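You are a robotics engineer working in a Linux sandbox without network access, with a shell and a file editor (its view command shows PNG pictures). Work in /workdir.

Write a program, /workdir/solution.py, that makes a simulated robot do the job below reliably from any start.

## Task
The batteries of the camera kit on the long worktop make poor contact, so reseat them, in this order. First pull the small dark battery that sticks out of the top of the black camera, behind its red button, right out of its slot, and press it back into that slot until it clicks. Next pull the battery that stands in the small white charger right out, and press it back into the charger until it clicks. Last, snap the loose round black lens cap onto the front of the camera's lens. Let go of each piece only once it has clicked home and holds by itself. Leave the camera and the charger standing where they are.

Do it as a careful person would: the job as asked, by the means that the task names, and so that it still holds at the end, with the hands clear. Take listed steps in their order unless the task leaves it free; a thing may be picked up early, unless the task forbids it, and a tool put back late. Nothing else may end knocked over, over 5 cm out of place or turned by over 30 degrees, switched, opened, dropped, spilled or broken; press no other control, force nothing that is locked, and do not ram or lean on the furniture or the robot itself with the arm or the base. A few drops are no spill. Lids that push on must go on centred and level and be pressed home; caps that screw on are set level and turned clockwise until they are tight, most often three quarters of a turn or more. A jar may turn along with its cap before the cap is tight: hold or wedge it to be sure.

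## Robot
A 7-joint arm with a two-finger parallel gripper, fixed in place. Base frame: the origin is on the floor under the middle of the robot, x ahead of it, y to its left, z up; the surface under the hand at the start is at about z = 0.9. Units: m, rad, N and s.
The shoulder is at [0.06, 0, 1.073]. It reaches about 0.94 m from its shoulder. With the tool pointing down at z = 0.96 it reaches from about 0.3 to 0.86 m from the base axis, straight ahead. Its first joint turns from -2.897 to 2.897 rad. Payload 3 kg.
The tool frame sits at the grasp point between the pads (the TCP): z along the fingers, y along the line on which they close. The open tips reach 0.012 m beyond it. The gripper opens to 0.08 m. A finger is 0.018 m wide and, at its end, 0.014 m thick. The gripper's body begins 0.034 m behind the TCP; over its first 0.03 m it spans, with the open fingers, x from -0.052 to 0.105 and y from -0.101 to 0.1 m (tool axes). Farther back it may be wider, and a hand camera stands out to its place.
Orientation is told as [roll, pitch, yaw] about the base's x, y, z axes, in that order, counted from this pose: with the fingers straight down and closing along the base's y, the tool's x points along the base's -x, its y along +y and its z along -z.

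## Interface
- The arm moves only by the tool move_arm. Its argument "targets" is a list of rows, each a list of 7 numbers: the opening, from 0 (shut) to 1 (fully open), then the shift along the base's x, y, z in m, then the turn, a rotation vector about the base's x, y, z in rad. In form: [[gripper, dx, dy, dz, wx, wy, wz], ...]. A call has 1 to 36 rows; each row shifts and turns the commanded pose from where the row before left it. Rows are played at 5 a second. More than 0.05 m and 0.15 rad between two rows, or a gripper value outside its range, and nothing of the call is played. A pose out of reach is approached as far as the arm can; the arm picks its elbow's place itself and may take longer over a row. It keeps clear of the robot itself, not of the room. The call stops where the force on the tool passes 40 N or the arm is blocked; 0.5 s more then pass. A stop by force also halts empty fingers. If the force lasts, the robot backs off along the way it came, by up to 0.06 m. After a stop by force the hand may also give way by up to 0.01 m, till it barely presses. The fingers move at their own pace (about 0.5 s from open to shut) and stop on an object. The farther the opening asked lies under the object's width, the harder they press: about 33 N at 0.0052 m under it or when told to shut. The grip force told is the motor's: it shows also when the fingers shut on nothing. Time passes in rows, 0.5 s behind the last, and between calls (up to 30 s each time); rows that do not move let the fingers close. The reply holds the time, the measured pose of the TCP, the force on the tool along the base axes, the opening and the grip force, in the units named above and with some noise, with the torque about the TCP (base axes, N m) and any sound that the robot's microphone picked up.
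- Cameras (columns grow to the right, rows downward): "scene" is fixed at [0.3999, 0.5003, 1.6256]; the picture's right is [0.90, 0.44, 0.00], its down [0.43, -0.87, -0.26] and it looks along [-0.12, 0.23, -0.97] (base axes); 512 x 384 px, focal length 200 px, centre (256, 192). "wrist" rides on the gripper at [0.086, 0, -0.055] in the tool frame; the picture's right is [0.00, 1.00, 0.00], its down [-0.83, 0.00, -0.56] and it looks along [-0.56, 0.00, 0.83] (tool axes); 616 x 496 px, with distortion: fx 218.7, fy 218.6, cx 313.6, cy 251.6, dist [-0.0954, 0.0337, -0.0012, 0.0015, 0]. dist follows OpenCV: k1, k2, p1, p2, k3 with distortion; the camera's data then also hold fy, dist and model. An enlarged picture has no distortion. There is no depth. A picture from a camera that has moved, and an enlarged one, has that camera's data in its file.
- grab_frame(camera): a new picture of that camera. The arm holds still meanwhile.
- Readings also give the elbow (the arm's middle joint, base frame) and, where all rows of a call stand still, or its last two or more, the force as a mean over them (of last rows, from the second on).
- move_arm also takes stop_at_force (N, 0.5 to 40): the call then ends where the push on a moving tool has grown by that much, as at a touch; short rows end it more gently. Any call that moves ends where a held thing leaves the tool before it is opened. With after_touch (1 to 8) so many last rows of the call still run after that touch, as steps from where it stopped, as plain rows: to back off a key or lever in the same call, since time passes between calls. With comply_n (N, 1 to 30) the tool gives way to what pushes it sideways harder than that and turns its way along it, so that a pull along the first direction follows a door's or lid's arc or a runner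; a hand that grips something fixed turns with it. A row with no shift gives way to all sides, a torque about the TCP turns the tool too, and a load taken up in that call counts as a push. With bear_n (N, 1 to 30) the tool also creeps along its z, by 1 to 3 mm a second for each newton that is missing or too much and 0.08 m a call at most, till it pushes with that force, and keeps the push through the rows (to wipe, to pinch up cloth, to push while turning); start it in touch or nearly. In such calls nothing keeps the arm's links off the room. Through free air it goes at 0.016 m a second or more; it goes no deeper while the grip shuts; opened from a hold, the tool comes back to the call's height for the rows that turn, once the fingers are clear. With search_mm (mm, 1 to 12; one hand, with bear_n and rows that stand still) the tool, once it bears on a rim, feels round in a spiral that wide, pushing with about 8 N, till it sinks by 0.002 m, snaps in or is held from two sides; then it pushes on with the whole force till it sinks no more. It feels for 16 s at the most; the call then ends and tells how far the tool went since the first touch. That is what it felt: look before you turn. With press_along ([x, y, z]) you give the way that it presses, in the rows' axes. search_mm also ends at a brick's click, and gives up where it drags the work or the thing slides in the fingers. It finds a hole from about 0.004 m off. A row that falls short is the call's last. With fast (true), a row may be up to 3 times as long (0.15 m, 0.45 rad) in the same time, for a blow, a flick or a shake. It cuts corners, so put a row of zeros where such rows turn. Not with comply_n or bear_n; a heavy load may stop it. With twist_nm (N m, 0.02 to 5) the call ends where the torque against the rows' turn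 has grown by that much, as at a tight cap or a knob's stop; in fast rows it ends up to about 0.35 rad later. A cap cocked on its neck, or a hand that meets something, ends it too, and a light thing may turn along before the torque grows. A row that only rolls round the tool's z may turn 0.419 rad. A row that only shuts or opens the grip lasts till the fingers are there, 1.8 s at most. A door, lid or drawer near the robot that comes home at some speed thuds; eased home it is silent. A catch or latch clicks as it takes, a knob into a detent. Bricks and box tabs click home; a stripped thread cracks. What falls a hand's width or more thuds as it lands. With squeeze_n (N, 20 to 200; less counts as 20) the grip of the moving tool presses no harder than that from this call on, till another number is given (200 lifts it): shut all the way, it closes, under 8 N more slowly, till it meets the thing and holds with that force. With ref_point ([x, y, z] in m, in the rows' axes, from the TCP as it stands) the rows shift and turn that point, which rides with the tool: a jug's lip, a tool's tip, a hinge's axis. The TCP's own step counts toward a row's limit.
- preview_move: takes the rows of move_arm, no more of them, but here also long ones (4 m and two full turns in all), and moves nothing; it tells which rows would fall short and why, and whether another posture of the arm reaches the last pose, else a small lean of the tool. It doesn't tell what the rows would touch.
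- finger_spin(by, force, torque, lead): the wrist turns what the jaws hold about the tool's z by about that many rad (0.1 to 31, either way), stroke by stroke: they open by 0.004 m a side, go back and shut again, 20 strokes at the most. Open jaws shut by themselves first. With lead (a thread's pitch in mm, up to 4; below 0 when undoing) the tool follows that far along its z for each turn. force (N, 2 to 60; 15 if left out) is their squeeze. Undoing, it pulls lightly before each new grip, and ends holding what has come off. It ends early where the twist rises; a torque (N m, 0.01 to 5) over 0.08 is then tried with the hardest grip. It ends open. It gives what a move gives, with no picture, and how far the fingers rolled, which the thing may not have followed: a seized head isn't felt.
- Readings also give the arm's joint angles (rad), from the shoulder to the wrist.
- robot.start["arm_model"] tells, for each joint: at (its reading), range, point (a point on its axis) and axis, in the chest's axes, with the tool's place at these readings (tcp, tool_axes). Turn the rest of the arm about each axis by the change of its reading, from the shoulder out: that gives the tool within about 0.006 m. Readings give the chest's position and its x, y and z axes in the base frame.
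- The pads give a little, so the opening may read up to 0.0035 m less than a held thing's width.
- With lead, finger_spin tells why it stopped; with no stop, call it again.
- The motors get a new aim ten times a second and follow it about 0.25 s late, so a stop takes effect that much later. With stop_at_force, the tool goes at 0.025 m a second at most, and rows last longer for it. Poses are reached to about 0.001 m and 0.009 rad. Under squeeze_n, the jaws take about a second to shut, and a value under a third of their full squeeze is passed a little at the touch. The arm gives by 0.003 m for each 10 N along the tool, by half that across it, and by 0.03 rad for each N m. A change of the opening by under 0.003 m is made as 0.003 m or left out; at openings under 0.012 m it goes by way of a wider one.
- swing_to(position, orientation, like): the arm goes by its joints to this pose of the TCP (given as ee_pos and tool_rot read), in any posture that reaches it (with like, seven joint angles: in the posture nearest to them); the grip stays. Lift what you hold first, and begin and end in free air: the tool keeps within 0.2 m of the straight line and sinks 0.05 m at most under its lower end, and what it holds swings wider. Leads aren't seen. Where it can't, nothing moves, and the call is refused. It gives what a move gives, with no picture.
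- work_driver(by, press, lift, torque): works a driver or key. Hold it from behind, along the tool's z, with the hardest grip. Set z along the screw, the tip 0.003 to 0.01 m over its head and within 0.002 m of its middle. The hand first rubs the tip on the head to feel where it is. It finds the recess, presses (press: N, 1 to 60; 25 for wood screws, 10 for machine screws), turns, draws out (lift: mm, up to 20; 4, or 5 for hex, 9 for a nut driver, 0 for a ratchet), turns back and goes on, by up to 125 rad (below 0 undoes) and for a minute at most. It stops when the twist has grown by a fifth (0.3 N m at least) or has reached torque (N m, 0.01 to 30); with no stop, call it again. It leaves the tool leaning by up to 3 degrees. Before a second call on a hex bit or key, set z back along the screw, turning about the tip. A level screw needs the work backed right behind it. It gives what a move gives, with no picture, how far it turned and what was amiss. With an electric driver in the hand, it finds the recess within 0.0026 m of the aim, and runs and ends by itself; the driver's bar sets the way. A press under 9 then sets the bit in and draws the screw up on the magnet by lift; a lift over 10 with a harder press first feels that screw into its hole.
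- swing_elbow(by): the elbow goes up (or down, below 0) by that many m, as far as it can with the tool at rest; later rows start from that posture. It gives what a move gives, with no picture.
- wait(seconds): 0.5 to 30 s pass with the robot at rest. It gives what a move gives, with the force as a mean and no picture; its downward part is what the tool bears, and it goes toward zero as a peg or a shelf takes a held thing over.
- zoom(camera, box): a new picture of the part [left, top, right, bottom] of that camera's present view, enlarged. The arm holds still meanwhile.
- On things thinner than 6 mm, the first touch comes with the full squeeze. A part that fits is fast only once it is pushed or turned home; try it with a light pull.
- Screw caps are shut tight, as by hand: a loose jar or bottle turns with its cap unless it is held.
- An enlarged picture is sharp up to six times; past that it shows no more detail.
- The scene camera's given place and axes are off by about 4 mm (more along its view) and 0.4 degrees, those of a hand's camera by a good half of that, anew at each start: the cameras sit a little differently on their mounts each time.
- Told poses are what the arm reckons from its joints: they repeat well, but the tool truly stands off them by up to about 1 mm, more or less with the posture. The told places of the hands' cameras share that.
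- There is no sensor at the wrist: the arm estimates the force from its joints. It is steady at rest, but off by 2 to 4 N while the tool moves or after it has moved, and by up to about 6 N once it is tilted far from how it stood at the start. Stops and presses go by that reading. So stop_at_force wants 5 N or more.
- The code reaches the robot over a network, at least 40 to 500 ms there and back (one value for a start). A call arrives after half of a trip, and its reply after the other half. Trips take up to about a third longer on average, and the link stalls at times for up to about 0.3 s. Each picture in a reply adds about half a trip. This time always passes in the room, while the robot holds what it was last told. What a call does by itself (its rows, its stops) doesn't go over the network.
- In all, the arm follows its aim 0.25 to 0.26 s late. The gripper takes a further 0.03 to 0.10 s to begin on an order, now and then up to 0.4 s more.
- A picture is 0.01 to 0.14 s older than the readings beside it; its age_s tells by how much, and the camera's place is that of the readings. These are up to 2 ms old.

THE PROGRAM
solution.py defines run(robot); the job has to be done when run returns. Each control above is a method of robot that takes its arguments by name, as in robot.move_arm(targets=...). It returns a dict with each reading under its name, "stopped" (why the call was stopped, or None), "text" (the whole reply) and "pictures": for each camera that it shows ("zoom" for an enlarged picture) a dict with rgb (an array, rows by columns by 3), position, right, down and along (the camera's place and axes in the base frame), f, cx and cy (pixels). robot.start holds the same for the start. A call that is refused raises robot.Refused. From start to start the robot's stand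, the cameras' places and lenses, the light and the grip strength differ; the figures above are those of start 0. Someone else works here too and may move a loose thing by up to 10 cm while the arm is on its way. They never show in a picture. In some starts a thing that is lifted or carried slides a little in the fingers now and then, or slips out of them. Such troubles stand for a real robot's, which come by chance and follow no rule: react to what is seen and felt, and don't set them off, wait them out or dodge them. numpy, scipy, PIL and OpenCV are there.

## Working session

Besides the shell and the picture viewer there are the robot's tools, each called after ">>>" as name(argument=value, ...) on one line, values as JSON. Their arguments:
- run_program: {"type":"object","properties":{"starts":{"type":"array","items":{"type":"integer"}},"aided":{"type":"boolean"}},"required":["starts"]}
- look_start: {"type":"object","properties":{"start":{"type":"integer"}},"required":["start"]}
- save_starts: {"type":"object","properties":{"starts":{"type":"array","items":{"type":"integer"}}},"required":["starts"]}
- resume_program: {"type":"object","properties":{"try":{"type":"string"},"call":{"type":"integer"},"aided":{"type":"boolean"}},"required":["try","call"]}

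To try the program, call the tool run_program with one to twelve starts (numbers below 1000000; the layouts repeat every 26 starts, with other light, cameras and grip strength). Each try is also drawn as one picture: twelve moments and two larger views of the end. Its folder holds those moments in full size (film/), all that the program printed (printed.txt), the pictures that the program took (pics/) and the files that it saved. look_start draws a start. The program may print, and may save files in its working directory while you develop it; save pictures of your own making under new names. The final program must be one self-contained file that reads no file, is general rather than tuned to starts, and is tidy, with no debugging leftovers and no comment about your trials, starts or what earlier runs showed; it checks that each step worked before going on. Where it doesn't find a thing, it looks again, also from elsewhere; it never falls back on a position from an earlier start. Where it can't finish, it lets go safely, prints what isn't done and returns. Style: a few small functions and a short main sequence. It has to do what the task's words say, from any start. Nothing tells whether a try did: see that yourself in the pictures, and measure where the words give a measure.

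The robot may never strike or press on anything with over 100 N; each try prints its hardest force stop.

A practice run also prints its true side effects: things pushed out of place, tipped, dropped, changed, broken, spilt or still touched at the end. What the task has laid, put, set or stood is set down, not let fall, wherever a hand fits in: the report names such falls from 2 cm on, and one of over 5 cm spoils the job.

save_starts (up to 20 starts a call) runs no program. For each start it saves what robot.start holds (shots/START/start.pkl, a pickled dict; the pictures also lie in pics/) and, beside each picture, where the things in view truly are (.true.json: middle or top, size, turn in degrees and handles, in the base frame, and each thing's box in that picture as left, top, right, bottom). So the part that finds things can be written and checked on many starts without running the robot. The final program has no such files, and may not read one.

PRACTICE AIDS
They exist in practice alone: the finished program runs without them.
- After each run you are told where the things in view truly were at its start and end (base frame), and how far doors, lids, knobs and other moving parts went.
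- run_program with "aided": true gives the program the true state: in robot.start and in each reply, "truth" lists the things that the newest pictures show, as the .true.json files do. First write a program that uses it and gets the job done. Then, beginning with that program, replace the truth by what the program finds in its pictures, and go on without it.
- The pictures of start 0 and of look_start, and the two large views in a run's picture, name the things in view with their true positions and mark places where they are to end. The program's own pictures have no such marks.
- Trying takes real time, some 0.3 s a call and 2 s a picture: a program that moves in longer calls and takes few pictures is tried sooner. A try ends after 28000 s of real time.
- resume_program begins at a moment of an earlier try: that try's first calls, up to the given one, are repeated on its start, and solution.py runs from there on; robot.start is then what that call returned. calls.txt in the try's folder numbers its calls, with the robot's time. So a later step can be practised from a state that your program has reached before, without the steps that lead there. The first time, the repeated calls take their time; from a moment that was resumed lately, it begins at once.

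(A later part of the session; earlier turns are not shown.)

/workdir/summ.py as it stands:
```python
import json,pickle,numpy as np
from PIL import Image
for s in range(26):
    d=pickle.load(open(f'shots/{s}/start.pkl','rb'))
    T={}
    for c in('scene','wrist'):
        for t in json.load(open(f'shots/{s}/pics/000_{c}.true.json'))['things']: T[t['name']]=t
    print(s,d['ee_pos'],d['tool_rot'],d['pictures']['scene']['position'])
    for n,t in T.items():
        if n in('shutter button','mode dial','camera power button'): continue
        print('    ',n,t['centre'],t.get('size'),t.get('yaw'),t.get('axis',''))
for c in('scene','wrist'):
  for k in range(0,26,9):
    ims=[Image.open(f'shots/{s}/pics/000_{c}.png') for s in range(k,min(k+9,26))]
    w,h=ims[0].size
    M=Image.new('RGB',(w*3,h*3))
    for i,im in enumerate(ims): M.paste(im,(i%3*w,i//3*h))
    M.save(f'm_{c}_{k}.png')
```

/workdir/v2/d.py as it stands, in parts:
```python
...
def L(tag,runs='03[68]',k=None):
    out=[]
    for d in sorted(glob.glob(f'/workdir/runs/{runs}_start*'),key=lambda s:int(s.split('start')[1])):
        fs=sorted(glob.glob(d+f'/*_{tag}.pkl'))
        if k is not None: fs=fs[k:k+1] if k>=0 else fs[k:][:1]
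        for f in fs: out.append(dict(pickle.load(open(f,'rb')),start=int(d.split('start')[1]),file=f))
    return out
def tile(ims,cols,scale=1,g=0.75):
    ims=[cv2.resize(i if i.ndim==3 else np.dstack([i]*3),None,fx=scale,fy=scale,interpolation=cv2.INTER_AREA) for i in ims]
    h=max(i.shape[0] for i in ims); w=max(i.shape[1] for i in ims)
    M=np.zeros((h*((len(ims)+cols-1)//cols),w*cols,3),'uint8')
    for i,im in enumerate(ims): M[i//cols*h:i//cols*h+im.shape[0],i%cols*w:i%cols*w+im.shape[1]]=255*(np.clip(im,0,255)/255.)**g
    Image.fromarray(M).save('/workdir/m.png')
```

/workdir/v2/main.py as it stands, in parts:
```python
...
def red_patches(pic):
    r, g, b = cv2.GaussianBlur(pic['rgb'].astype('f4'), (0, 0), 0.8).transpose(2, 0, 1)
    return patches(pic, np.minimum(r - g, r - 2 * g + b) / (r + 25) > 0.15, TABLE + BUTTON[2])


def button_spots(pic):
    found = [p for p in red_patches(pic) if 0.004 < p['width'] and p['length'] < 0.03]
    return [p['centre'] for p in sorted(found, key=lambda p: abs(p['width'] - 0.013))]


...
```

```bash
cd /workdir/v2 && wc -l main.py && sed -n 1,330p main.py
```

```text
712 main.py
"""Reseat the two batteries of the camera kit, then snap the cap onto the lens."""
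import pickle  #D
from collections import namedtuple
from contextlib import suppress

import cv2
import numpy as np
from scipy.optimize import least_squares
from scipy.spatial.transform import Rotation as Rot

UP = np.array([0.0, 0.0, 1.0])
DOWN = np.diag([-1.0, 1.0, -1.0])
TABLE = 0.9
TIPS = 0.012

# A pose is (x, y, z, yaw) of a thing's foot. The thing's own x runs across it, its y from front to back.
BUTTON = np.array([-0.0520, -0.0040, 0.0753])
DIAL_MARK = np.array([0.0442, 0.0181, 0.0862])
FLASH = np.array([0.0022, -0.0231, 0.0881])
CAP_SEAT = np.array([0.0017, -0.0695, 0.0392])
CHARGER_TEXT = np.array([0.0, -0.0221, 0.025])

CAP_RADIUS = 0.0293
CAP_FACE = 0.009
PAD_CORNER = np.array([-0.009, 0.0, TIPS])
PICK_LEAN = np.radians(48)
FIT_LEAN = PICK_LEAN - np.pi / 2
BATTERY_HALF = 0.0075
ARROW_HEIGHT = 0.0113

# Prints: size, the widest stroke, the widest gap between letters, and 1 if light or -1 if dark.
Print = namedtuple('Print', 'length width stroke gap shade')
CAP_WORD = Print(0.0326, 0.006, 0.003, 0.002, 1)
CHARGER_WORD = Print(0.0386, 0.0035, 0.002, 0.004, -1)
FLASH_WINDOW = Print(0.0185, 0.006, 0.008, 0.0005, 1)
ARROW = Print(0.0061, 0.006, 0.006, 0.0005, 1)


class Failed(Exception):
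    """A step cannot be finished."""


class OutOfReach(Failed):
    """The arm cannot get to a pose."""


# ---------------------------------------------------------------- geometry

def turn(vector):
    return Rot.from_rotvec(vector).as_matrix()


def hand(yaw, lean):
    """Tool axes with the wrist camera facing the yaw; a lean below 0 swings the fingers that way."""
    return turn(UP * yaw) @ turn([0, lean, 0]) @ DOWN


def heading(vector):
    return np.arctan2(vector[1], vector[0])


def nearest(angle, to, period=2 * np.pi):
    return angle - period * np.round((angle - to) / period)


def own_axes(pose):
    return turn(UP * pose[3])


def facing(pose):
    """Yaw of a hand that looks at the thing's front."""
    return pose[3] + np.pi / 2


def place(pose, local):
    """Base coordinates of a point on a thing that stands at the pose."""
    return pose[:3] + own_axes(pose) @ local


def level(vector):
    return vector * [1, 1, 0]


# ---------------------------------------------------------------- pictures

def axes(pic):
    return np.stack([pic['right'], pic['down'], pic['along']], 1)


def matrix(pic, fy):
    return np.array([[pic['f'], 0, pic['cx']], [0, fy, pic['cy']], [0, 0, 1]])


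def corrected(pic, error):
    """The picture with its camera shifted and turned by the mounting error."""
    right, down, along = (axes(pic) @ turn(error[3:])).T
    return dict(pic, position=pic['position'] + axes(pic) @ error[:3], right=right, down=down, along=along)


def project(pic, points):
    d = (points - pic['position']) @ axes(pic)
    return d[..., :2] / np.maximum(d[..., 2:], 1e-6) * pic['f'] + [pic['cx'], pic['cy']]


def onto(pic, pixels, z):
    """Where the rays through the pixels meet the level z."""
    xy = (np.asarray(pixels, float) - [pic['cx'], pic['cy']]) / pic['f']
    rays = xy @ axes(pic)[:, :2].T + pic['along']
    return pic['position'] + rays * (z - pic['position'][2]) / np.minimum(rays[..., 2:], -1e-3)


def flattened(pic, centre, frame, half, step):
    """Log brightness on a square of the frame's x-y plane, and the point that each cell shows."""
    x, y = np.meshgrid(*[np.arange(-half, half + step / 2, step)] * 2)
    grid = centre + np.dstack([x, y]) @ frame[:, :2].T
    grey = cv2.GaussianBlur(pic['rgb'].mean(2).astype('f4'), (0, 0), 0.8)
    pixels = project(pic, grid).astype('f4')
    return cv2.remap(np.log(grey + 10), pixels, None, cv2.INTER_LINEAR, borderMode=cv2.BORDER_REPLICATE), grid


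def outlines(mask):
    return cv2.findContours(mask.astype('u1'), cv2.RETR_EXTERNAL, cv2.CHAIN_APPROX_NONE)[0]


def middle(outline):
    moments = cv2.moments(outline)
    return np.array([moments['m10'], moments['m01']]) / moments['m00']


def patches(pic, mask, z):
    """Place and shape of each patch of a mask, laid on the level z."""
    found = []
    for outline in (o for o in outlines(mask) if cv2.contourArea(o) > 1):
        mm = (1000 * onto(pic, outline[:, 0], z)[:, :2]).astype('f4')
        centre, sides, _ = cv2.minAreaRect(mm)
        found.append(dict(centre=np.append(np.divide(centre, 1000), z), pixel=middle(outline),
                          width=min(sides) / 1000, length=max(sides) / 1000,
                          fill=cv2.contourArea(mm) / max(np.prod(sides), 1e-6)))
    return found


def find_print(pic, sign, centre, frame, reach):
    """Middle and long side of a print on the frame's x-y plane near the centre, or None."""
    step = 0.0002
    face, grid = flattened(pic, centre, frame, reach + sign.length / 2, step)
    ink = cv2.morphologyEx(sign.shade * face, cv2.MORPH_TOPHAT, np.ones((int(sign.stroke / step) | 1,) * 2))
    gap = cv2.getStructuringElement(cv2.MORPH_ELLIPSE, (int(sign.gap / step) | 1,) * 2)
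    for contrast in (0.3, 0.15, 0.5, 0.8):
        for outline in outlines(cv2.morphologyEx((ink > contrast).astype('u1'), cv2.MORPH_CLOSE, gap)):
            corners = cv2.boxPoints(cv2.minAreaRect(outline))
            short, long = sorted(np.diff(corners[:3], axis=0) * step, key=np.linalg.norm)
            if (abs(np.linalg.norm(long) - sign.length) < max(0.08 * sign.length, 0.0012)
                    and abs(np.linalg.norm(short) - sign.width) < 0.0012):
                point = grid[0, 0] + frame[:, :2] @ middle(cv2.convexHull(outline)) * step
                if np.linalg.norm(point - centre) < reach:
                    return point, frame[:, :2] @ long
    return None


# ---------------------------------------------------------------- the things in the pictures

def red_patches(pic):
    r, g, b = cv2.GaussianBlur(pic['rgb'].astype('f4'), (0, 0), 0.8).transpose(2, 0, 1)
    return patches(pic, np.minimum(r - g, r - 2 * g + b) / (r + 25) > 0.15, TABLE + BUTTON[2])


def button_spots(pic):
    found = [p for p in red_patches(pic) if 0.004 < p['width'] and p['length'] < 0.03]
    return [p['centre'] for p in sorted(found, key=lambda p: abs(p['width'] - 0.013))]


def charger_spots(pic):
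    """Middles of white patches of the charger's size."""
    white = cv2.GaussianBlur(pic['rgb'].min(2), (0, 0), 0.8)
    mask = (white > 1.5 * cv2.medianBlur(white, 151) + 8).astype('u1')
    found = patches(pic, cv2.morphologyEx(mask, cv2.MORPH_OPEN, np.ones((2, 2))), TABLE + 0.018)
    return [p['centre'] for p in found if 0.06 < p['width'] and p['length'] < 0.11 and p['fill'] > 0.5]


def cap_spots(pic):
    """Middles of dark discs of the cap's size, the clearest first."""
    step = 0.002
    plan, grid = flattened(pic, onto(pic, [pic['cx'], pic['cy']], TABLE + 0.7 * CAP_FACE), np.eye(3), 0.5, step)
    score, radius, mid = 0, CAP_RADIUS / step, (len(plan) - 1) / 2
    for angle in np.linspace(0, 2 * np.pi, 32, endpoint=False):
        inner, outer = (cv2.getRectSubPix(plan, plan.shape, (mid + r * np.cos(angle), mid + r * np.sin(angle)))
                        for r in (radius - 1.5, radius + 2))
        score = score + np.clip((outer - inner) / 0.2, -1, 1) / 32
    peaks = np.argwhere((score == cv2.dilate(score, np.ones((25, 25)))) & (score > 0.6))
    return [grid[i, j] for i, j in sorted(peaks, key=lambda ij: -score[tuple(ij)])]


def see_camera(pic):
    """The camera's pose and (landmark, pixel) pairs from its red button and dial mark, or None."""
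    reds, span = red_patches(pic), DIAL_MARK - BUTTON
    for button in (p['pixel'] for p in reds if 0.008 < p['width'] and p['length'] < 0.022):
        for mark in (p['pixel'] for p in reds if p['width'] < 0.005 and 0.003 < p['length'] < 0.014):
            start = onto(pic, button, TABLE + BUTTON[2])
            seen = onto(pic, mark, TABLE + DIAL_MARK[2]) - start
            if abs(np.linalg.norm(seen) - np.linalg.norm(span)) < 0.006:
                yaw = heading(seen) - heading(span)
                return np.append(start - turn(UP * yaw) @ BUTTON, yaw), [(BUTTON, button), (DIAL_MARK, mark)]
    return None


def follow_camera(pic, pose):
    """The pose shifted to where the picture shows the camera's button, or None."""
    expected = place(pose, BUTTON)
    for button in (p['pixel'] for p in red_patches(pic) if 0.008 < p['width'] and p['length'] < 0.022):
        moved = onto(pic, button, expected[2]) - expected
        if np.linalg.norm(moved) < 0.015:
            return pose + np.append(moved, 0)
    return None


def follow_charger(pic, pose, reach=0.015):
    """The charger's pose from the word on its top, near the given pose, or None."""
    word = find_print(pic, CHARGER_WORD, place(pose, CHARGER_TEXT), own_axes(pose), reach)
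    if word is None:
        return None
    yaw = nearest(heading(word[1]), pose[3], np.pi)
    return np.append(word[0] - turn(UP * yaw) @ CHARGER_TEXT, yaw)


# A slot: the middle of its rim on the host, its depth, the opening that clears its battery, the host's finder.
Slot = namedtuple('Slot', 'rim depth clear follow')
CAMERA_SLOT = Slot(np.array([-0.0487, 0.023, 0.072]), 0.030, 0.41, follow_camera)
CHARGER_SLOT = Slot(np.array([0.0, 0.006, 0.043]), 0.016, 0.55, follow_charger)


# ---------------------------------------------------------------- the arm

class Arm:
    """Keeps the commanded pose, the wrist camera's mounting error and the last click heard."""

    def __init__(self, robot):
        self.robot, self.state = robot, robot.start
        self.grip, self.latched, self.mount_error = 1.0, True, np.zeros(6)
        self.aim_p, self.aim_R = self.p, self.R
        self.log, self.truth, self.n = [], {}, 0  #D
        self.lens = robot.grab_frame(camera='wrist')['pictures']['wrist']
        self.lens_place = self.R.T @ (self.lens['position'] - self.p)
        self.lens_axes = self.R.T @ axes(self.lens)

    @property
    def p(self):
        return np.array(self.state['ee_pos'])

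    @property
    def R(self):
        return Rot.from_euler('xyz', self.state['tool_rot']).as_matrix() @ DOWN

    @property
    def opening(self):
        return self.state['opening']

    @property
    def load(self):
        return self.state['force'][2]

    def angles(self):
        """Commanded yaw and lean of the hand."""
        return heading(self.aim_R[:, 1]) - np.pi / 2, np.arctan2(self.aim_R[2, 0], -self.aim_R[2, 2])

    def play(self, rows, **options):
        """Play rows of move_arm; False if they were cut short."""
        for first in range(0, len(rows), 36):
            self.state = self.robot.move_arm(targets=rows[first:first + 36], **options)
            for line in self.state['text'].splitlines():
                for word in line.replace(',', ' ').split() if line.startswith('heard') else ():
                    self.latched = {'snap': True, 'pop': False}.get(word, self.latched)
                if line.startswith('heard') or 'reach' in line: self.log.append(f'[{caller()}:{line[:50].replace("heard: ", "")}]')  #D
            if self.state['stopped'] and 'changed by as much' not in self.state['stopped']: self.log.append(f'[{caller()}:{self.state["stopped"][:70]}]')  #D
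            if self.state['stopped'] or 'out of reach' in self.state['text']:
                self.aim_p, self.aim_R = self.p, self.R
                return False
        return True

    def move(self, p, yaw=None, lean=None, step=0.04, rows=None, grip=None, **options):
        """Go straight to a pose, turning the way round that the wrist allows; False if cut short."""
        (yaw0, lean0), free = self.angles(), np.radians(47)
        start = np.array([nearest(yaw0, heading(self.aim_p) + free), lean0])
        end = np.array([nearest(yaw0 if yaw is None else yaw, heading(p) + free), lean0 if lean is None else lean])
        rows = rows or 1 + int(max(np.linalg.norm(p - self.aim_p) / step, np.linalg.norm(end - start) / 0.11))
        way = [self.aim_R] + [hand(*angles) for angles in np.linspace(start, end, rows + 1)[1:]]
        turns = [Rot.from_matrix(after @ before.T).as_rotvec() for before, after in zip(way, way[1:])]
        shift, self.aim_p, self.aim_R = (p - self.aim_p) / rows, p, way[-1]
        self.grip = self.grip if grip is None else grip
        return self.play([np.r_[self.grip, shift, w].tolist() for w in turns], **options)

    def shift(self, by, **options):
        return self.move(self.aim_p + by, **options)

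    def go(self, p, *angles, **options):
        """A move through free air, which nothing should stop."""
        for _ in range(3):
            if self.move(p, *angles, **options):
                return
            if self.state['stopped'] and 'left the tool' not in self.state['stopped']:
                raise Failed('the way is blocked')
        raise OutOfReach('a pose is out of reach')

    def set_grip(self, grip):
        self.shift(0, rows=3, grip=grip)

    def touch(self, depth):
        """Sink until something is felt; False if nothing was."""
        return not self.shift(-depth * UP, step=0.002, stop_at_force=6)

    def view(self):
        pic = self.robot.grab_frame(camera='wrist')['pictures']['wrist']
        rgb = cv2.undistort(pic['rgb'], matrix(pic, pic['fy']), np.array(pic['dist']), None, matrix(pic, pic['f']))
        self.keep(dict(pic, rgb=rgb))  #D
        return corrected(dict(pic, rgb=rgb), self.mount_error)

    def zoom(self, point, radius):
        """An enlarged picture of what lies within the radius of a point."""
        lens, ray = self.lens, (self.R.T @ (point - self.p) - self.lens_place) @ self.lens_axes
        pixel = cv2.projectPoints(ray, np.zeros(3), np.zeros(3), matrix(lens, lens['fy']), np.array(lens['dist']))[0]
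        size = np.array(lens['rgb'].shape[1::-1])
        half = size * np.clip(radius * lens['f'] / abs(ray[2]) / size[0], 1 / 12, 1 / 2)
        centre = np.clip(pixel.ravel(), half, size - half)
        box = np.r_[centre - half, centre + half].astype(int).tolist()
        reply = self.robot.zoom(camera='wrist', box=box)
        self.truth.update({t['name']: t for t in reply.get('truth') or []}); self.keep(reply['pictures']['zoom'])  #D
        return corrected(reply['pictures']['zoom'], self.mount_error)
#D{
    def keep(self, pic):
        self.n += 1
        pickle.dump(dict(corrected(pic, self.mount_error), p=self.p, R=self.R, opening=self.opening, truth=dict(self.truth), error=self.mount_error), open(f'{self.n:03d}_{caller()}.pkl', 'wb'))
```

```bash
cd /workdir/v2 && sed -n 330,740p main.py
```

```text
        pickle.dump(dict(corrected(pic, self.mount_error), p=self.p, R=self.R, opening=self.opening, truth=dict(self.truth), error=self.mount_error), open(f'{self.n:03d}_{caller()}.pkl', 'wb'))

    def say(self, *a):
        a = [np.round(x * 1000, 1).tolist() if isinstance(x, (np.ndarray, np.floating)) else x for x in a]
        print(f"{self.state['clock']:.0f}s #{self.n}", *self.log, *a, file=open('log.txt', 'a')); self.log = []

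    def off(self, name, pose):
        t = self.truth.get(name)
        return '' if t is None or pose is None else f"err{np.round(1000 * own_axes(pose).T @ (pose[:3] - t['centre']), 1)[:2]}/{np.degrees(nearest(pose[3] - np.radians(t['yaw']), 0)):.1f}"


def caller():
    import sys
    f = sys._getframe(1)
    while 'self' in f.f_locals or f.f_code.co_name.startswith('<'): f = f.f_back
    return f.f_code.co_name
#D}


# ---------------------------------------------------------------- finding the things

def look_for(arm, name, stations, spots, examine):
    """From one station after another, examine the likely spots until the thing is found."""
    for station in stations:
        with suppress(OutOfReach):
            arm.go(*station, grip=1)
            for spot in [s for s in spots(arm.view()) if 0.3 < np.hypot(*s[:2]) < 0.92][:3]:
                found = examine(spot)
                arm.say('examine', name, spot, found is not None)  #D
                if found is not None:
                    return found
    raise Failed(f'the {name} was not found')


def stations_by(camera):
    offsets = [(0.08, -0.1, 0.25), (-0.15, -0.14, 0.25), (0.2, -0.22, 0.25), (0, -0.22, 0.25), (0.08, -0.1, 0.25)]
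    return [(place(camera, offset), facing(camera), 0) for offset in offsets]


def survey_camera(arm, guess):
    """The camera's pose from three sides, which also tell the wrist camera's mounting error; or None."""
    sights = []
    for roll in (-0.96, 0.96, 0):
        arm.go(place(guess, 0.153 * UP), facing(guess) + roll, 0)
        pic = arm.zoom(place(guess, BUTTON[2] * UP), 0.075)
        seen = see_camera(pic)
        if seen is None:
            return None
        sights += [(pic, *pair) for pair in seen[1]]

    def misses(x):
        pose = np.insert(x[:3], 2, TABLE)
        pixels = [project(corrected(pic, x[3:]), place(pose, local)) - pixel for pic, local, pixel in sights]
        return np.r_[np.ravel(pixels) / 0.5, x[3:6] / 0.002, x[6:] / 0.003]

    fit = least_squares(misses, np.r_[np.delete(seen[0], 2), np.zeros(6)], x_scale=0.001)
    arm.say('survey', round(float(np.abs(fit.fun).max()), 1), fit.x[3:], arm.off('camera', np.insert(fit.x[:3], 2, TABLE)))  #D
    if np.abs(fit.fun).max() > 6:
        return None
    arm.mount_error = arm.mount_error + fit.x[3:]
    return np.insert(fit.x[:3], 2, TABLE)


def find_camera(arm, stations):
    def examine(spot):
        arm.go(spot + turn(UP * heading(spot)) @ [-0.09, 0, 0.19], heading(spot), 0)
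        seen = see_camera(arm.zoom(spot, 0.15))
        return seen and survey_camera(arm, seen[0])

    return look_for(arm, 'camera', stations, button_spots, examine)


def find_charger(arm, camera):
    def examine(spot):
        guess = np.r_[spot[:2], TABLE, camera[3]]
        arm.go(place(guess, [0, -0.03, 0.125]), facing(guess), 0)
        return follow_charger(arm.zoom(spot, 0.07), guess, 0.03)

    return look_for(arm, 'charger', stations_by(camera), charger_spots, examine)


def find_cap(arm, camera):
    """The place on the worktop under the cap's middle, seen from where it can be picked."""
    def examine(spot):
        arm.go(level(spot) + (TABLE + 0.13) * UP, pick_yaw(spot), 0.3)
        word = find_print(arm.zoom(spot, 0.06), CAP_WORD, level(spot) + (TABLE + CAP_FACE) * UP, np.eye(3), 0.025)
        return word and word[0] - CAP_FACE * UP

    return look_for(arm, 'lens cap', stations_by(camera), cap_spots, examine)


def aim_at_lens(arm, camera):
    """The camera's pose as seen from above its front, with the hand leaning as it fits the cap; or None."""
    for height in (0.16, 0.14):
        arm.go(place(camera, CAP_SEAT + [0, -0.03, height]), facing(camera), FIT_LEAN, step=0.03)
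        pic = arm.zoom(place(camera, 0.08 * UP), 0.07)
        seen = see_camera(pic)
        if seen is None:
            continue
        pose, pairs = seen
        window = find_print(pic, FLASH_WINDOW, place(pose, FLASH), own_axes(pose) @ turn([1.0, 0, 0]), 0.004)
        if window is not None:
            pairs.append((FLASH, project(pic, window[0])))
            pose = least_squares(lambda x: np.ravel([project(pic, place(x, a)) - b for a, b in pairs]), pose).x
        arm.say('lens', len(pairs), pose[2] - TABLE, arm.off('camera', pose))  #D
        return pose
    return None


# ---------------------------------------------------------------- the batteries

def holds_battery(arm):
    return 0.026 < arm.opening < 0.033


def watch(arm, slot, pose):
    """The host's pose as a close look at its slot shows it, or None."""
    return slot.follow(arm.zoom(place(pose, slot.rim + [0, -0.018, -0.005]), 0.05), pose)


def release(arm, slot, pose):
    arm.set_grip(slot.clear)
    arm.go(level(arm.aim_p) + (place(pose, slot.rim)[2] + 0.05) * UP, step=0.012)


def grip_battery(arm, slot, pose, aside):
    """Shut the fingers on the battery with their tips on the slot's rim; False if they don't get there."""
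    low = place(pose, slot.rim + [aside, 0, TIPS])
    arm.go(low + 0.028 * UP, facing(pose), 0, grip=slot.clear)
    arm.shift(level(low - arm.p))
    if slot.clear > 0.45:
        if arm.touch(0.022):
            return False
        arm.set_grip(0.395)
    arm.touch(arm.aim_p[2] - low[2] + 0.008)
    arm.say('seat', own_axes(pose).T @ (arm.p - low), 'F', arm.load)  #D
    if abs(arm.p[2] - low[2]) > 0.002:
        return False
    if not arm.latched:
        arm.shift(0.004 * UP)
    arm.set_grip(0)
    return holds_battery(arm)


def lever(arm):
    """Rock the fingertips on the rim: that draws the battery off its catch while holding its host down."""
    arm.shift(-0.006 * UP, rows=2)
    for lean in (-0.05, -0.08, -0.11, -0.13):
        arm.shift(0, lean=lean, rows=2)
        if not arm.latched:
            break
    arm.shift(0.008 * UP, rows=2)
    arm.say('lever', lean, arm.latched)  #D


def pull_out(arm, slot, pose):
    """Pull the battery right out. Returns the host's pose and the TCP's place over the slot, or None."""
    seat, before = arm.p, watch(arm, slot, pose)
    if arm.latched:
        lever(arm)
    arm.shift(0.005 * UP, lean=0)
    after = watch(arm, slot, pose)
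    arm.say('lifted', None if before is None or after is None else (after - before)[:3], arm.latched, arm.opening)  #D
    if arm.latched or before is None or after is None or np.linalg.norm((after - before)[:3]) > 0.0022:
        arm.touch(0.015)
        return None
    arm.move(level(arm.aim_p) + (seat[2] + 0.052) * UP, step=0.01)
    arm.say('out', arm.p - seat, arm.opening)  #D
    if not holds_battery(arm):
        return None
    return after, seat + (after - before)[:3]


def arrow_miss(arm, slot, pose):
    """How far the battery, standing on the rim, is off the slot, by the arrow on its face."""
    frame, wanted = own_axes(pose), place(pose, slot.rim + [0, -BATTERY_HALF, ARROW_HEIGHT])
    pic = arm.zoom(wanted, 0.04)
    arrow = find_print(pic, ARROW, wanted, frame @ turn([np.pi / 2, 0, 0]), 0.012)
    return np.zeros(3) if arrow is None else onto(pic, project(pic, arrow[0]), wanted[2]) - wanted


def enter_slot(arm, slot, pose, seat):
    """Lower the battery into its slot, correcting where it lands on the rim; False if it doesn't go in."""
    def inside():
        return arm.p[2] - seat[2] < slot.depth - 0.005

    arm.move(seat + (slot.depth + 0.012) * UP, step=0.01)
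    arm.shift(level(seat - arm.p))
    for attempt in range(6):
        arm.touch(slot.depth + 0.022)
        arm.say('enter', own_axes(pose).T @ (arm.p - seat), arm.opening)  #D
        if not inside() and attempt % 2:
            arm.shift(0, rows=2, bear_n=8, search_mm=4)
            arm.aim_p, arm.aim_R = arm.p, arm.R
            arm.say('search', own_axes(pose).T @ (arm.p - seat), arm.opening)  #D
        if inside() or not holds_battery(arm):
            return holds_battery(arm)
        aim = arm.p - arrow_miss(arm, slot, pose) + 0.004 * UP
        arm.say('arrow', own_axes(pose).T @ (aim - arm.p))  #D
        arm.shift(0.004 * UP)
        arm.move(aim)
        arm.shift(level(aim - arm.p))
    return False


def press_home(arm):
    """Press until the catch clicks, then take the load off; False if it doesn't hold."""
    for _ in range(3):
        start = arm.aim_p
        while not arm.latched and arm.load < 30 and start[2] - arm.aim_p[2] < 0.03 and arm.shift(-0.002 * UP):
            pass
        arm.say('press', start[2] - arm.aim_p[2], 'F', arm.load, arm.latched)  #D
        if start[2] - arm.aim_p[2] > 0.002:
            arm.move(start - 0.002 * UP, step=0.003)
        if arm.latched:
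            return True
    return False


def press_top(arm, slot, pose):
    """Press a battery that sits loose in its slot home with the shut fingertips."""
    above = place(pose, slot.rim + [0, 0, 0.04 - slot.depth + TIPS + 0.01])
    arm.go(above, grip=0.1, rows=4)
    arm.shift(-0.02 * UP, step=0.002, stop_at_force=16)
    arm.go(above + 0.015 * UP)
    arm.say('top', arm.latched)  #D


def reseat(arm, slot, find_host):
    """Pull a battery right out of its slot and press it back until it clicks."""
    arm.latched, pose = True, find_host()
    for aside in (-0.0003, -0.0008, 0.0005, -0.0014, 0, -0.0008, 0.001):
        arm.go(place(pose, slot.rim + 0.05 * UP), facing(pose), 0, grip=slot.clear)
        seen = watch(arm, slot, pose)
        arm.say('hover', None if seen is None else (seen - pose)[:3], arm.off('camera' if slot is CAMERA_SLOT else 'battery charger', seen))  #D
        if seen is None:
            pose = find_host()
            continue
        pose = seen
        out = grip_battery(arm, slot, pose, aside) and pull_out(arm, slot, pose)
        if out and enter_slot(arm, slot, *out):
            break
        if out and holds_battery(arm):
            raise Failed('the battery does not go back into its slot')
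        release(arm, slot, pose)
    else:
        raise Failed('the battery could not be pulled out')
    press_home(arm)
    release(arm, slot, pose)
    arm.say('released', arm.latched)  #D
    for _ in range(2):
        if not arm.latched:
            press_top(arm, slot, out[0])
    if not arm.latched:
        raise Failed('the battery did not click home')
    arm.go(level(arm.aim_p) + (TABLE + 0.125) * UP)
    return pose


# ---------------------------------------------------------------- the lens cap

def pick_yaw(spot):
    return heading(spot) + np.radians(130)


def holds_cap(arm):
    return 0.052 < arm.opening < 0.062


def pick_cap(arm, spot):
    """Take the cap by its rim with the hand leaning, so that it can be stood on edge; False if missed."""
    low = spot - hand(pick_yaw(spot), PICK_LEAN) @ PAD_CORNER
    arm.go(low + 0.04 * UP, pick_yaw(spot), PICK_LEAN, grip=0.95)
    arm.go(low + 0.006 * UP, step=0.02)
    arm.touch(0.02)
    arm.set_grip(0)
    arm.say('capgrip', arm.p - low, arm.opening)  #D
    arm.go(arm.aim_p + 0.04 * UP, step=0.02)
    return holds_cap(arm)


def cap_in_hand(arm):
    """The middle of the held cap's face in the tool frame, or None."""
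    frame = hand(0, PICK_LEAN).T
    expected = arm.p + arm.R @ (PAD_CORNER + frame @ UP * CAP_FACE)
    pic = arm.zoom(expected, 0.045)
    word = find_print(pic, CAP_WORD._replace(length=0.032), expected, arm.R @ frame, 0.012)
    if word is None:
        return None
    face = pic['position'] + (word[0] - pic['position']) * CAP_WORD.length / np.linalg.norm(word[1])
    arm.say('inhand', frame.T @ arm.R.T @ (face - expected))  #D
    return arm.R.T @ (face - arm.p) * [1, 0, 1]


def tcp_at_seat(camera, face):
    return place(camera, CAP_SEAT) - hand(facing(camera), FIT_LEAN) @ face


def tap_on(arm, camera):
    """Bring the cap before the lens and snap it on with a short quick push, which the camera's mass stands."""
    ahead = own_axes(camera)[:, 1]
    seat = tcp_at_seat(camera, PAD_CORNER + hand(0, PICK_LEAN).T @ UP * CAP_FACE)
    arm.go(seat - 0.095 * ahead + 0.03 * UP, facing(camera), FIT_LEAN, step=0.025)
    for back in (0.08, 0.055):
        if holds_cap(arm):
            arm.go(seat - back * ahead, step=0.025)
    face = cap_in_hand(arm) if holds_cap(arm) else None
    if face is None:
        return False
    stroke = tcp_at_seat(camera, face) - (0.75 * arm.p + 0.25 * arm.aim_p)
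    arm.say('stroke', own_axes(camera).T @ stroke)  #D
    arm.latched = False
    arm.shift(stroke * (1 + 0.012 / np.linalg.norm(stroke)), yaw=facing(camera), lean=FIT_LEAN, rows=1, fast=True)
    arm.say('tap', arm.latched, own_axes(camera).T @ (arm.p - tcp_at_seat(camera, face)), arm.state['force'])  #D
    return arm.latched


def cap_is_on(arm, camera):
    seat, frame = place(camera, CAP_SEAT), own_axes(camera) @ turn([np.pi / 2, 0, 0])
    word = find_print(arm.zoom(seat, 0.05), CAP_WORD, seat, frame, 0.012)
    arm.say('on', None if word is None else own_axes(camera).T @ (word[0] - seat), arm.latched)  #D
    return arm.latched and word is not None


def fit_cap(arm, camera):
    """Snap the cap onto the lens and leave the camera where it stood."""
    home = None
    for _ in range(8):
        seen = aim_at_lens(arm, camera)
        if seen is None and holds_cap(arm):
            raise Failed('the lens was not found')
        if seen is None:
            camera = find_camera(arm, stations_by(camera))
            continue
        camera, ahead = seen, own_axes(seen)[:, 1]
        home = camera if home is None else home
        if not holds_cap(arm):
            if not pick_cap(arm, find_cap(arm, camera)):
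                continue
            arm.go(level(arm.aim_p) + (TABLE + 0.07) * UP, None, 0.2)
        if tap_on(arm, camera):
            arm.shift(0.001 * UP)
            face = PAD_CORNER + hand(0, PICK_LEAN).T @ UP * CAP_FACE
            arm.shift(ahead * ((tcp_at_seat(home, face) - arm.p) @ ahead), rows=6)
        if arm.latched and holds_cap(arm):
            arm.set_grip(0.9)
            arm.go(arm.aim_p - 0.04 * ahead, step=0.015)
            done = cap_is_on(arm, camera + np.append(ahead * ((home - camera)[:3] @ ahead), 0))
            arm.go(arm.aim_p + 0.15 * UP)
            if done:
                return
        else:
            arm.go(arm.aim_p - 0.03 * ahead, step=0.015)
    raise Failed('the cap did not snap on')


# ---------------------------------------------------------------- the job

def let_go(arm):
    """Set down whatever is held and take the hand clear."""
    if arm.grip == 0 and arm.opening > 0.005:
        arm.touch(arm.p[2] - TABLE)
    arm.set_grip(min(1, arm.opening / 0.08 + 0.1))
    for _ in range(2):
        arm.move(level(arm.aim_p) + max(arm.aim_p[2], TABLE + 0.125) * UP, step=0.02)


def run(robot):
    arm = Arm(robot)
    undone = ['reseat the camera battery', 'reseat the charger battery', 'fit the lens cap']
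    try:
        around = [(turn(UP * a) @ arm.p, heading(arm.p) + a, 0) for a in (0, 0.5, -0.5, 1, -1, 0)]
        camera = reseat(arm, CAMERA_SLOT, lambda: find_camera(arm, [(arm.p, None, 0)] + around))
        undone.pop(0)
        reseat(arm, CHARGER_SLOT, lambda: find_charger(arm, camera))
        undone.pop(0)
        arm.go(place(camera, [-0.1, -0.12, 0.2]), grip=1)
        fit_cap(arm, camera)
        arm.say('DONE')  #D
    except (Failed, robot.Refused) as trouble:
        arm.say('FAILED', str(trouble))  #D
        let_go(arm)
        print(f'Stopped: {trouble}. Not done: {", ".join(undone)}.')
```

```bash
cd /workdir && ls runs/052_start32 runs/052_start33; cat runs/052_start32/log.txt runs/052_start33/log.txt; cat runs/052_start33/calls.txt | cut -c1-220; cat v2/d.py v2/build.py v2/summ.py
```

```text
runs/052_start32:
001_look_for.pkl
002_look_for.pkl
003_look_for.pkl
004_look_for.pkl
005_look_for.pkl
006_look_for.pkl
007_look_for.pkl
calls.txt
film
film.png
log.txt
pics
printed.txt
solution.py

runs/052_start33:
001_look_for.pkl
002_look_for.pkl
003_look_for.pkl
004_look_for.pkl
calls.txt
film
film.png
log.txt
pics
printed.txt
solution.py
26s #7 FAILED the camera was not found
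28s #4 [examine:out of reach, approached as far as the arm can: ro] [examine:out of reach, approached as far as the arm can: ro] [examine:out of reach, approached as far as the arm can: ro] [look_for:out of reach, approached as far as the arm can: ro] [look_for:out of reach, approached as far as the arm can: ro] [look_for:out of reach, approached as far as the arm can: ro] [look_for:out of reach, approached as far as the arm can: ro] [look_for:out of reach, approached as far as the arm can: ro] [look_for:out of reach, approached as far as the arm can: ro] [look_for:out of reach, approached as far as the arm can: ro] [look_for:out of reach, approached as far as the arm can: ro] [look_for:out of reach, approached as far as the arm can: ro] [examine:out of reach, approached as far as the arm can: ro] [examine:out of reach, approached as far as the arm can: ro] [examine:out of reach, approached as far as the arm can: ro] FAILED the camera was not found
1 0.1 s grab_frame
2 1.2 s move_arm
3 1.4 s grab_frame
4 5.8 s move_arm
5 6.1 s grab_frame
6 9.1 s move_arm
7 10.0 s move_arm
8 10.9 s move_arm
9 13.3 s move_arm
10 13.5 s grab_frame
11 16.2 s move_arm
12 17.1 s move_arm
13 18.1 s move_arm
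14 19.0 s move_arm
15 19.9 s move_arm
16 20.8 s move_arm
17 21.7 s move_arm
18 22.7 s move_arm
19 23.6 s move_arm
20 24.7 s move_arm
21 25.0 s grab_frame
22 26.4 s move_arm
23 27.4 s move_arm
24 28.3 s move_arm
25 29.6 s move_arm
26 30.5 s move_arm
27 31.4 s move_arm
import glob,pickle,numpy as np,cv2,re
from PIL import Image
def L(tag,runs='03[68]',k=None):
    out=[]
    for d in sorted(glob.glob(f'/workdir/runs/{runs}_start*'),key=lambda s:int(s.split('start')[1])):
        fs=sorted(glob.glob(d+f'/*_{tag}.pkl'))
        if k is not None: fs=fs[k:k+1] if k>=0 else fs[k:][:1]
        for f in fs: out.append(dict(pickle.load(open(f,'rb')),start=int(d.split('start')[1]),file=f))
    return out
def tile(ims,cols,scale=1,g=0.75):
    ims=[cv2.resize(i if i.ndim==3 else np.dstack([i]*3),None,fx=scale,fy=scale,interpolation=cv2.INTER_AREA) for i in ims]
    h=max(i.shape[0] for i in ims); w=max(i.shape[1] for i in ims)
    M=np.zeros((h*((len(ims)+cols-1)//cols),w*cols,3),'uint8')
    for i,im in enumerate(ims): M[i//cols*h:i//cols*h+im.shape[0],i%cols*w:i%cols*w+im.shape[1]]=255*(np.clip(im,0,255)/255.)**g
    Image.fromarray(M).save('/workdir/m.png')
import sys,re
s=open('/workdir/v2/main.py').read()
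if len(sys.argv)>1 and sys.argv[1]=='final':
    s=re.sub(r'#D\{.*?#D\}\n','',s,flags=re.S); s=''.join(l for l in s.splitlines(True) if not l.rstrip().endswith('#D'))
elif len(sys.argv)>1: s+='\n\n'+open(sys.argv[1]).read()
open('/workdir/solution.py','w').write(s); compile(s,'s','exec')
import sys,glob,re
for d in sorted(glob.glob(f'/workdir/runs/{sys.argv[1]}_start*'),key=lambda s:int(s.split('start')[1])):
    out=[]
    for l in open(d+'/log.txt'):
        ev=[e for e in re.findall(r'\[([a-z_]+:[^\]]*)\]',l) if e not in('lever:pop','grip_battery:pop','press_home:snap','tap_on:snap')]
        out+=['<'+e[:60]+'>' for e in ev]
        l=re.sub(r'\[[a-z_]+:[^\]]*\] ?','',l).strip(); w=l.split(' ',2)[2]; k=w.split()[0]; v=[float(x) for x in re.findall(r'-?\d+\.?\d*',w)]
        short=w.replace(', ',' ')
        if k=='examine' and 'True' in w or k=='survey' and v[0]<3 or k=='released' and 'True' in w or k=='stroke': continue
        if k=='hover' and 'None' not in w and max(map(abs,v[:2]))<1: continue
        if k=='seat' and abs(v[2])<0.7 or k=='lever' and 'False' in w and v[0]>-0.06: continue
        if k=='lifted' and 'None' not in w and 'False' in w and (v[0]**2+v[1]**2)**.5<2.2: continue
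        if k=='out' and v[3]>0.026 or k=='press' and 'True' in w and v[1]<26 or k=='lens' and v[0]==3 and abs(v[1])<1: continue
        if k=='enter' and v[2]<2.5: out.append('in'); continue
        if k=='capgrip' and 0.056<v[3]<0.059: continue
        if k=='inhand' and abs(v[0])<2.6 and abs(v[2])<2: continue
        if k=='tap': out.append(('T' if 'True' in w else 'f')+f'({v[0]},{v[2]})'); continue
        if k=='on' and 'None' not in w and 'True' in w: continue
        out.append(short)
    print(d.split('start')[1],l.split()[0],'; '.join(out))
```

```bash
cd /workdir/v2 && cat > /tmp/a.py <<'E'
import sys; sys.path.insert(0,'/workdir/v2')
from d import *
import main as M
ps=L('look_for','052')
ps=[p for p in ps if p['start'] in (32,33)]
for p in ps:
    print(p['start'],p['p'].round(3),[s.round(3).tolist() for s in M.button_spots(p)],[(q['centre'].round(3).tolist(),round(q['width'],4),round(q['length'],4)) for q in M.red_patches(p)][:6])
tile([p['rgb'] for p in ps],4,0.75,g=1)
E
python /tmp/a.py
```

```text
32 [0.361 0.184 1.205] [[1.015, 0.88, 0.975]] [([1.015, 0.88, 0.975], 0.0077, 0.024), ([0.913, 0.787, 0.975], 0.0366, 0.1369)]
32 [0.361 0.184 1.205] [] [([0.916, 0.784, 0.975], 0.0374, 0.1331)]
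32 [0.228 0.336 1.205] [] [([0.907, 0.799, 0.975], 0.0295, 0.1296)]
32 [ 0.405 -0.011  1.205] [] [([1.185, 0.812, 0.975], 0.0081, 0.0327), ([0.915, 0.736, 0.975], 0.0121, 0.0831)]
32 [0.04  0.403 1.205] [] [([0.867, 0.795, 0.975], 0.0211, 0.0917)]
32 [ 0.349 -0.205  1.205] [] []
32 [0.361 0.183 1.206] [] [([0.914, 0.782, 0.975], 0.0354, 0.1336)]
33 [-0.162  0.377  1.281] [] []
33 [-0.161  0.377  1.281] [[0.261, 0.669, 0.975]] [([0.261, 0.669, 0.975], 0.0136, 0.0239)]
33 [-0.323  0.254  1.282] [] []
33 [-0.162  0.377  1.281] [[0.26, 0.668, 0.975]] [([0.26, 0.668, 0.975], 0.0138, 0.0217)]
```

View /workdir/m.png

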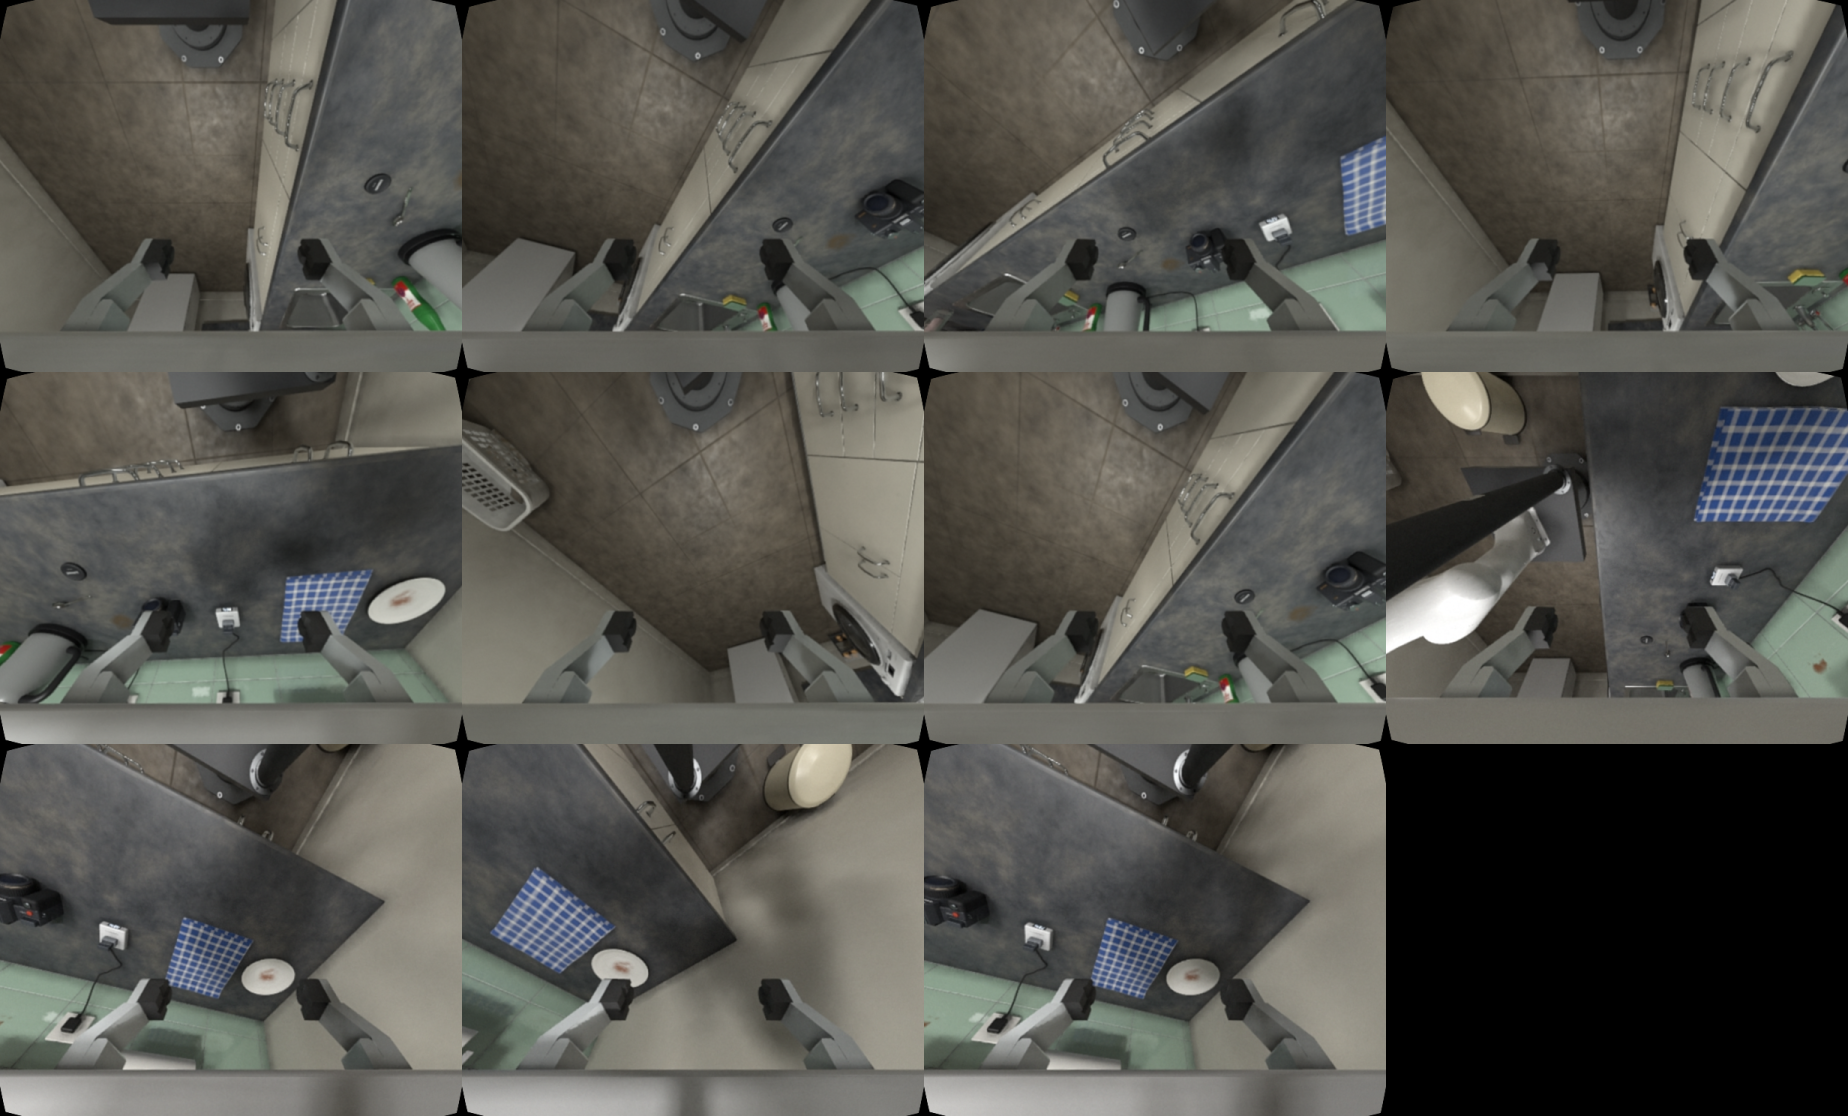

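>>> save_starts(starts=[26,27,28,29,30,31,32,33,34,35])

```text
shots/26: start.pkl, pics/000_scene.true.json, pics/000_wrist.true.json
shots/27: start.pkl, pics/000_scene.true.json, pics/000_wrist.true.json
shots/28: start.pkl, pics/000_scene.true.json, pics/000_wrist.true.json
shots/29: start.pkl, pics/000_scene.true.json, pics/000_wrist.true.json
shots/30: start.pkl, pics/000_scene.true.json, pics/000_wrist.true.json
shots/31: start.pkl, pics/000_scene.true.json, pics/000_wrist.true.json
shots/32: start.pkl, pics/000_scene.true.json, pics/000_wrist.true.json
shots/33: start.pkl, pics/000_scene.true.json, pics/000_wrist.true.json
shots/34: start.pkl, pics/000_scene.true.json, pics/000_wrist.true.json
shots/35: start.pkl, pics/000_scene.true.json, pics/000_wrist.true.json
```

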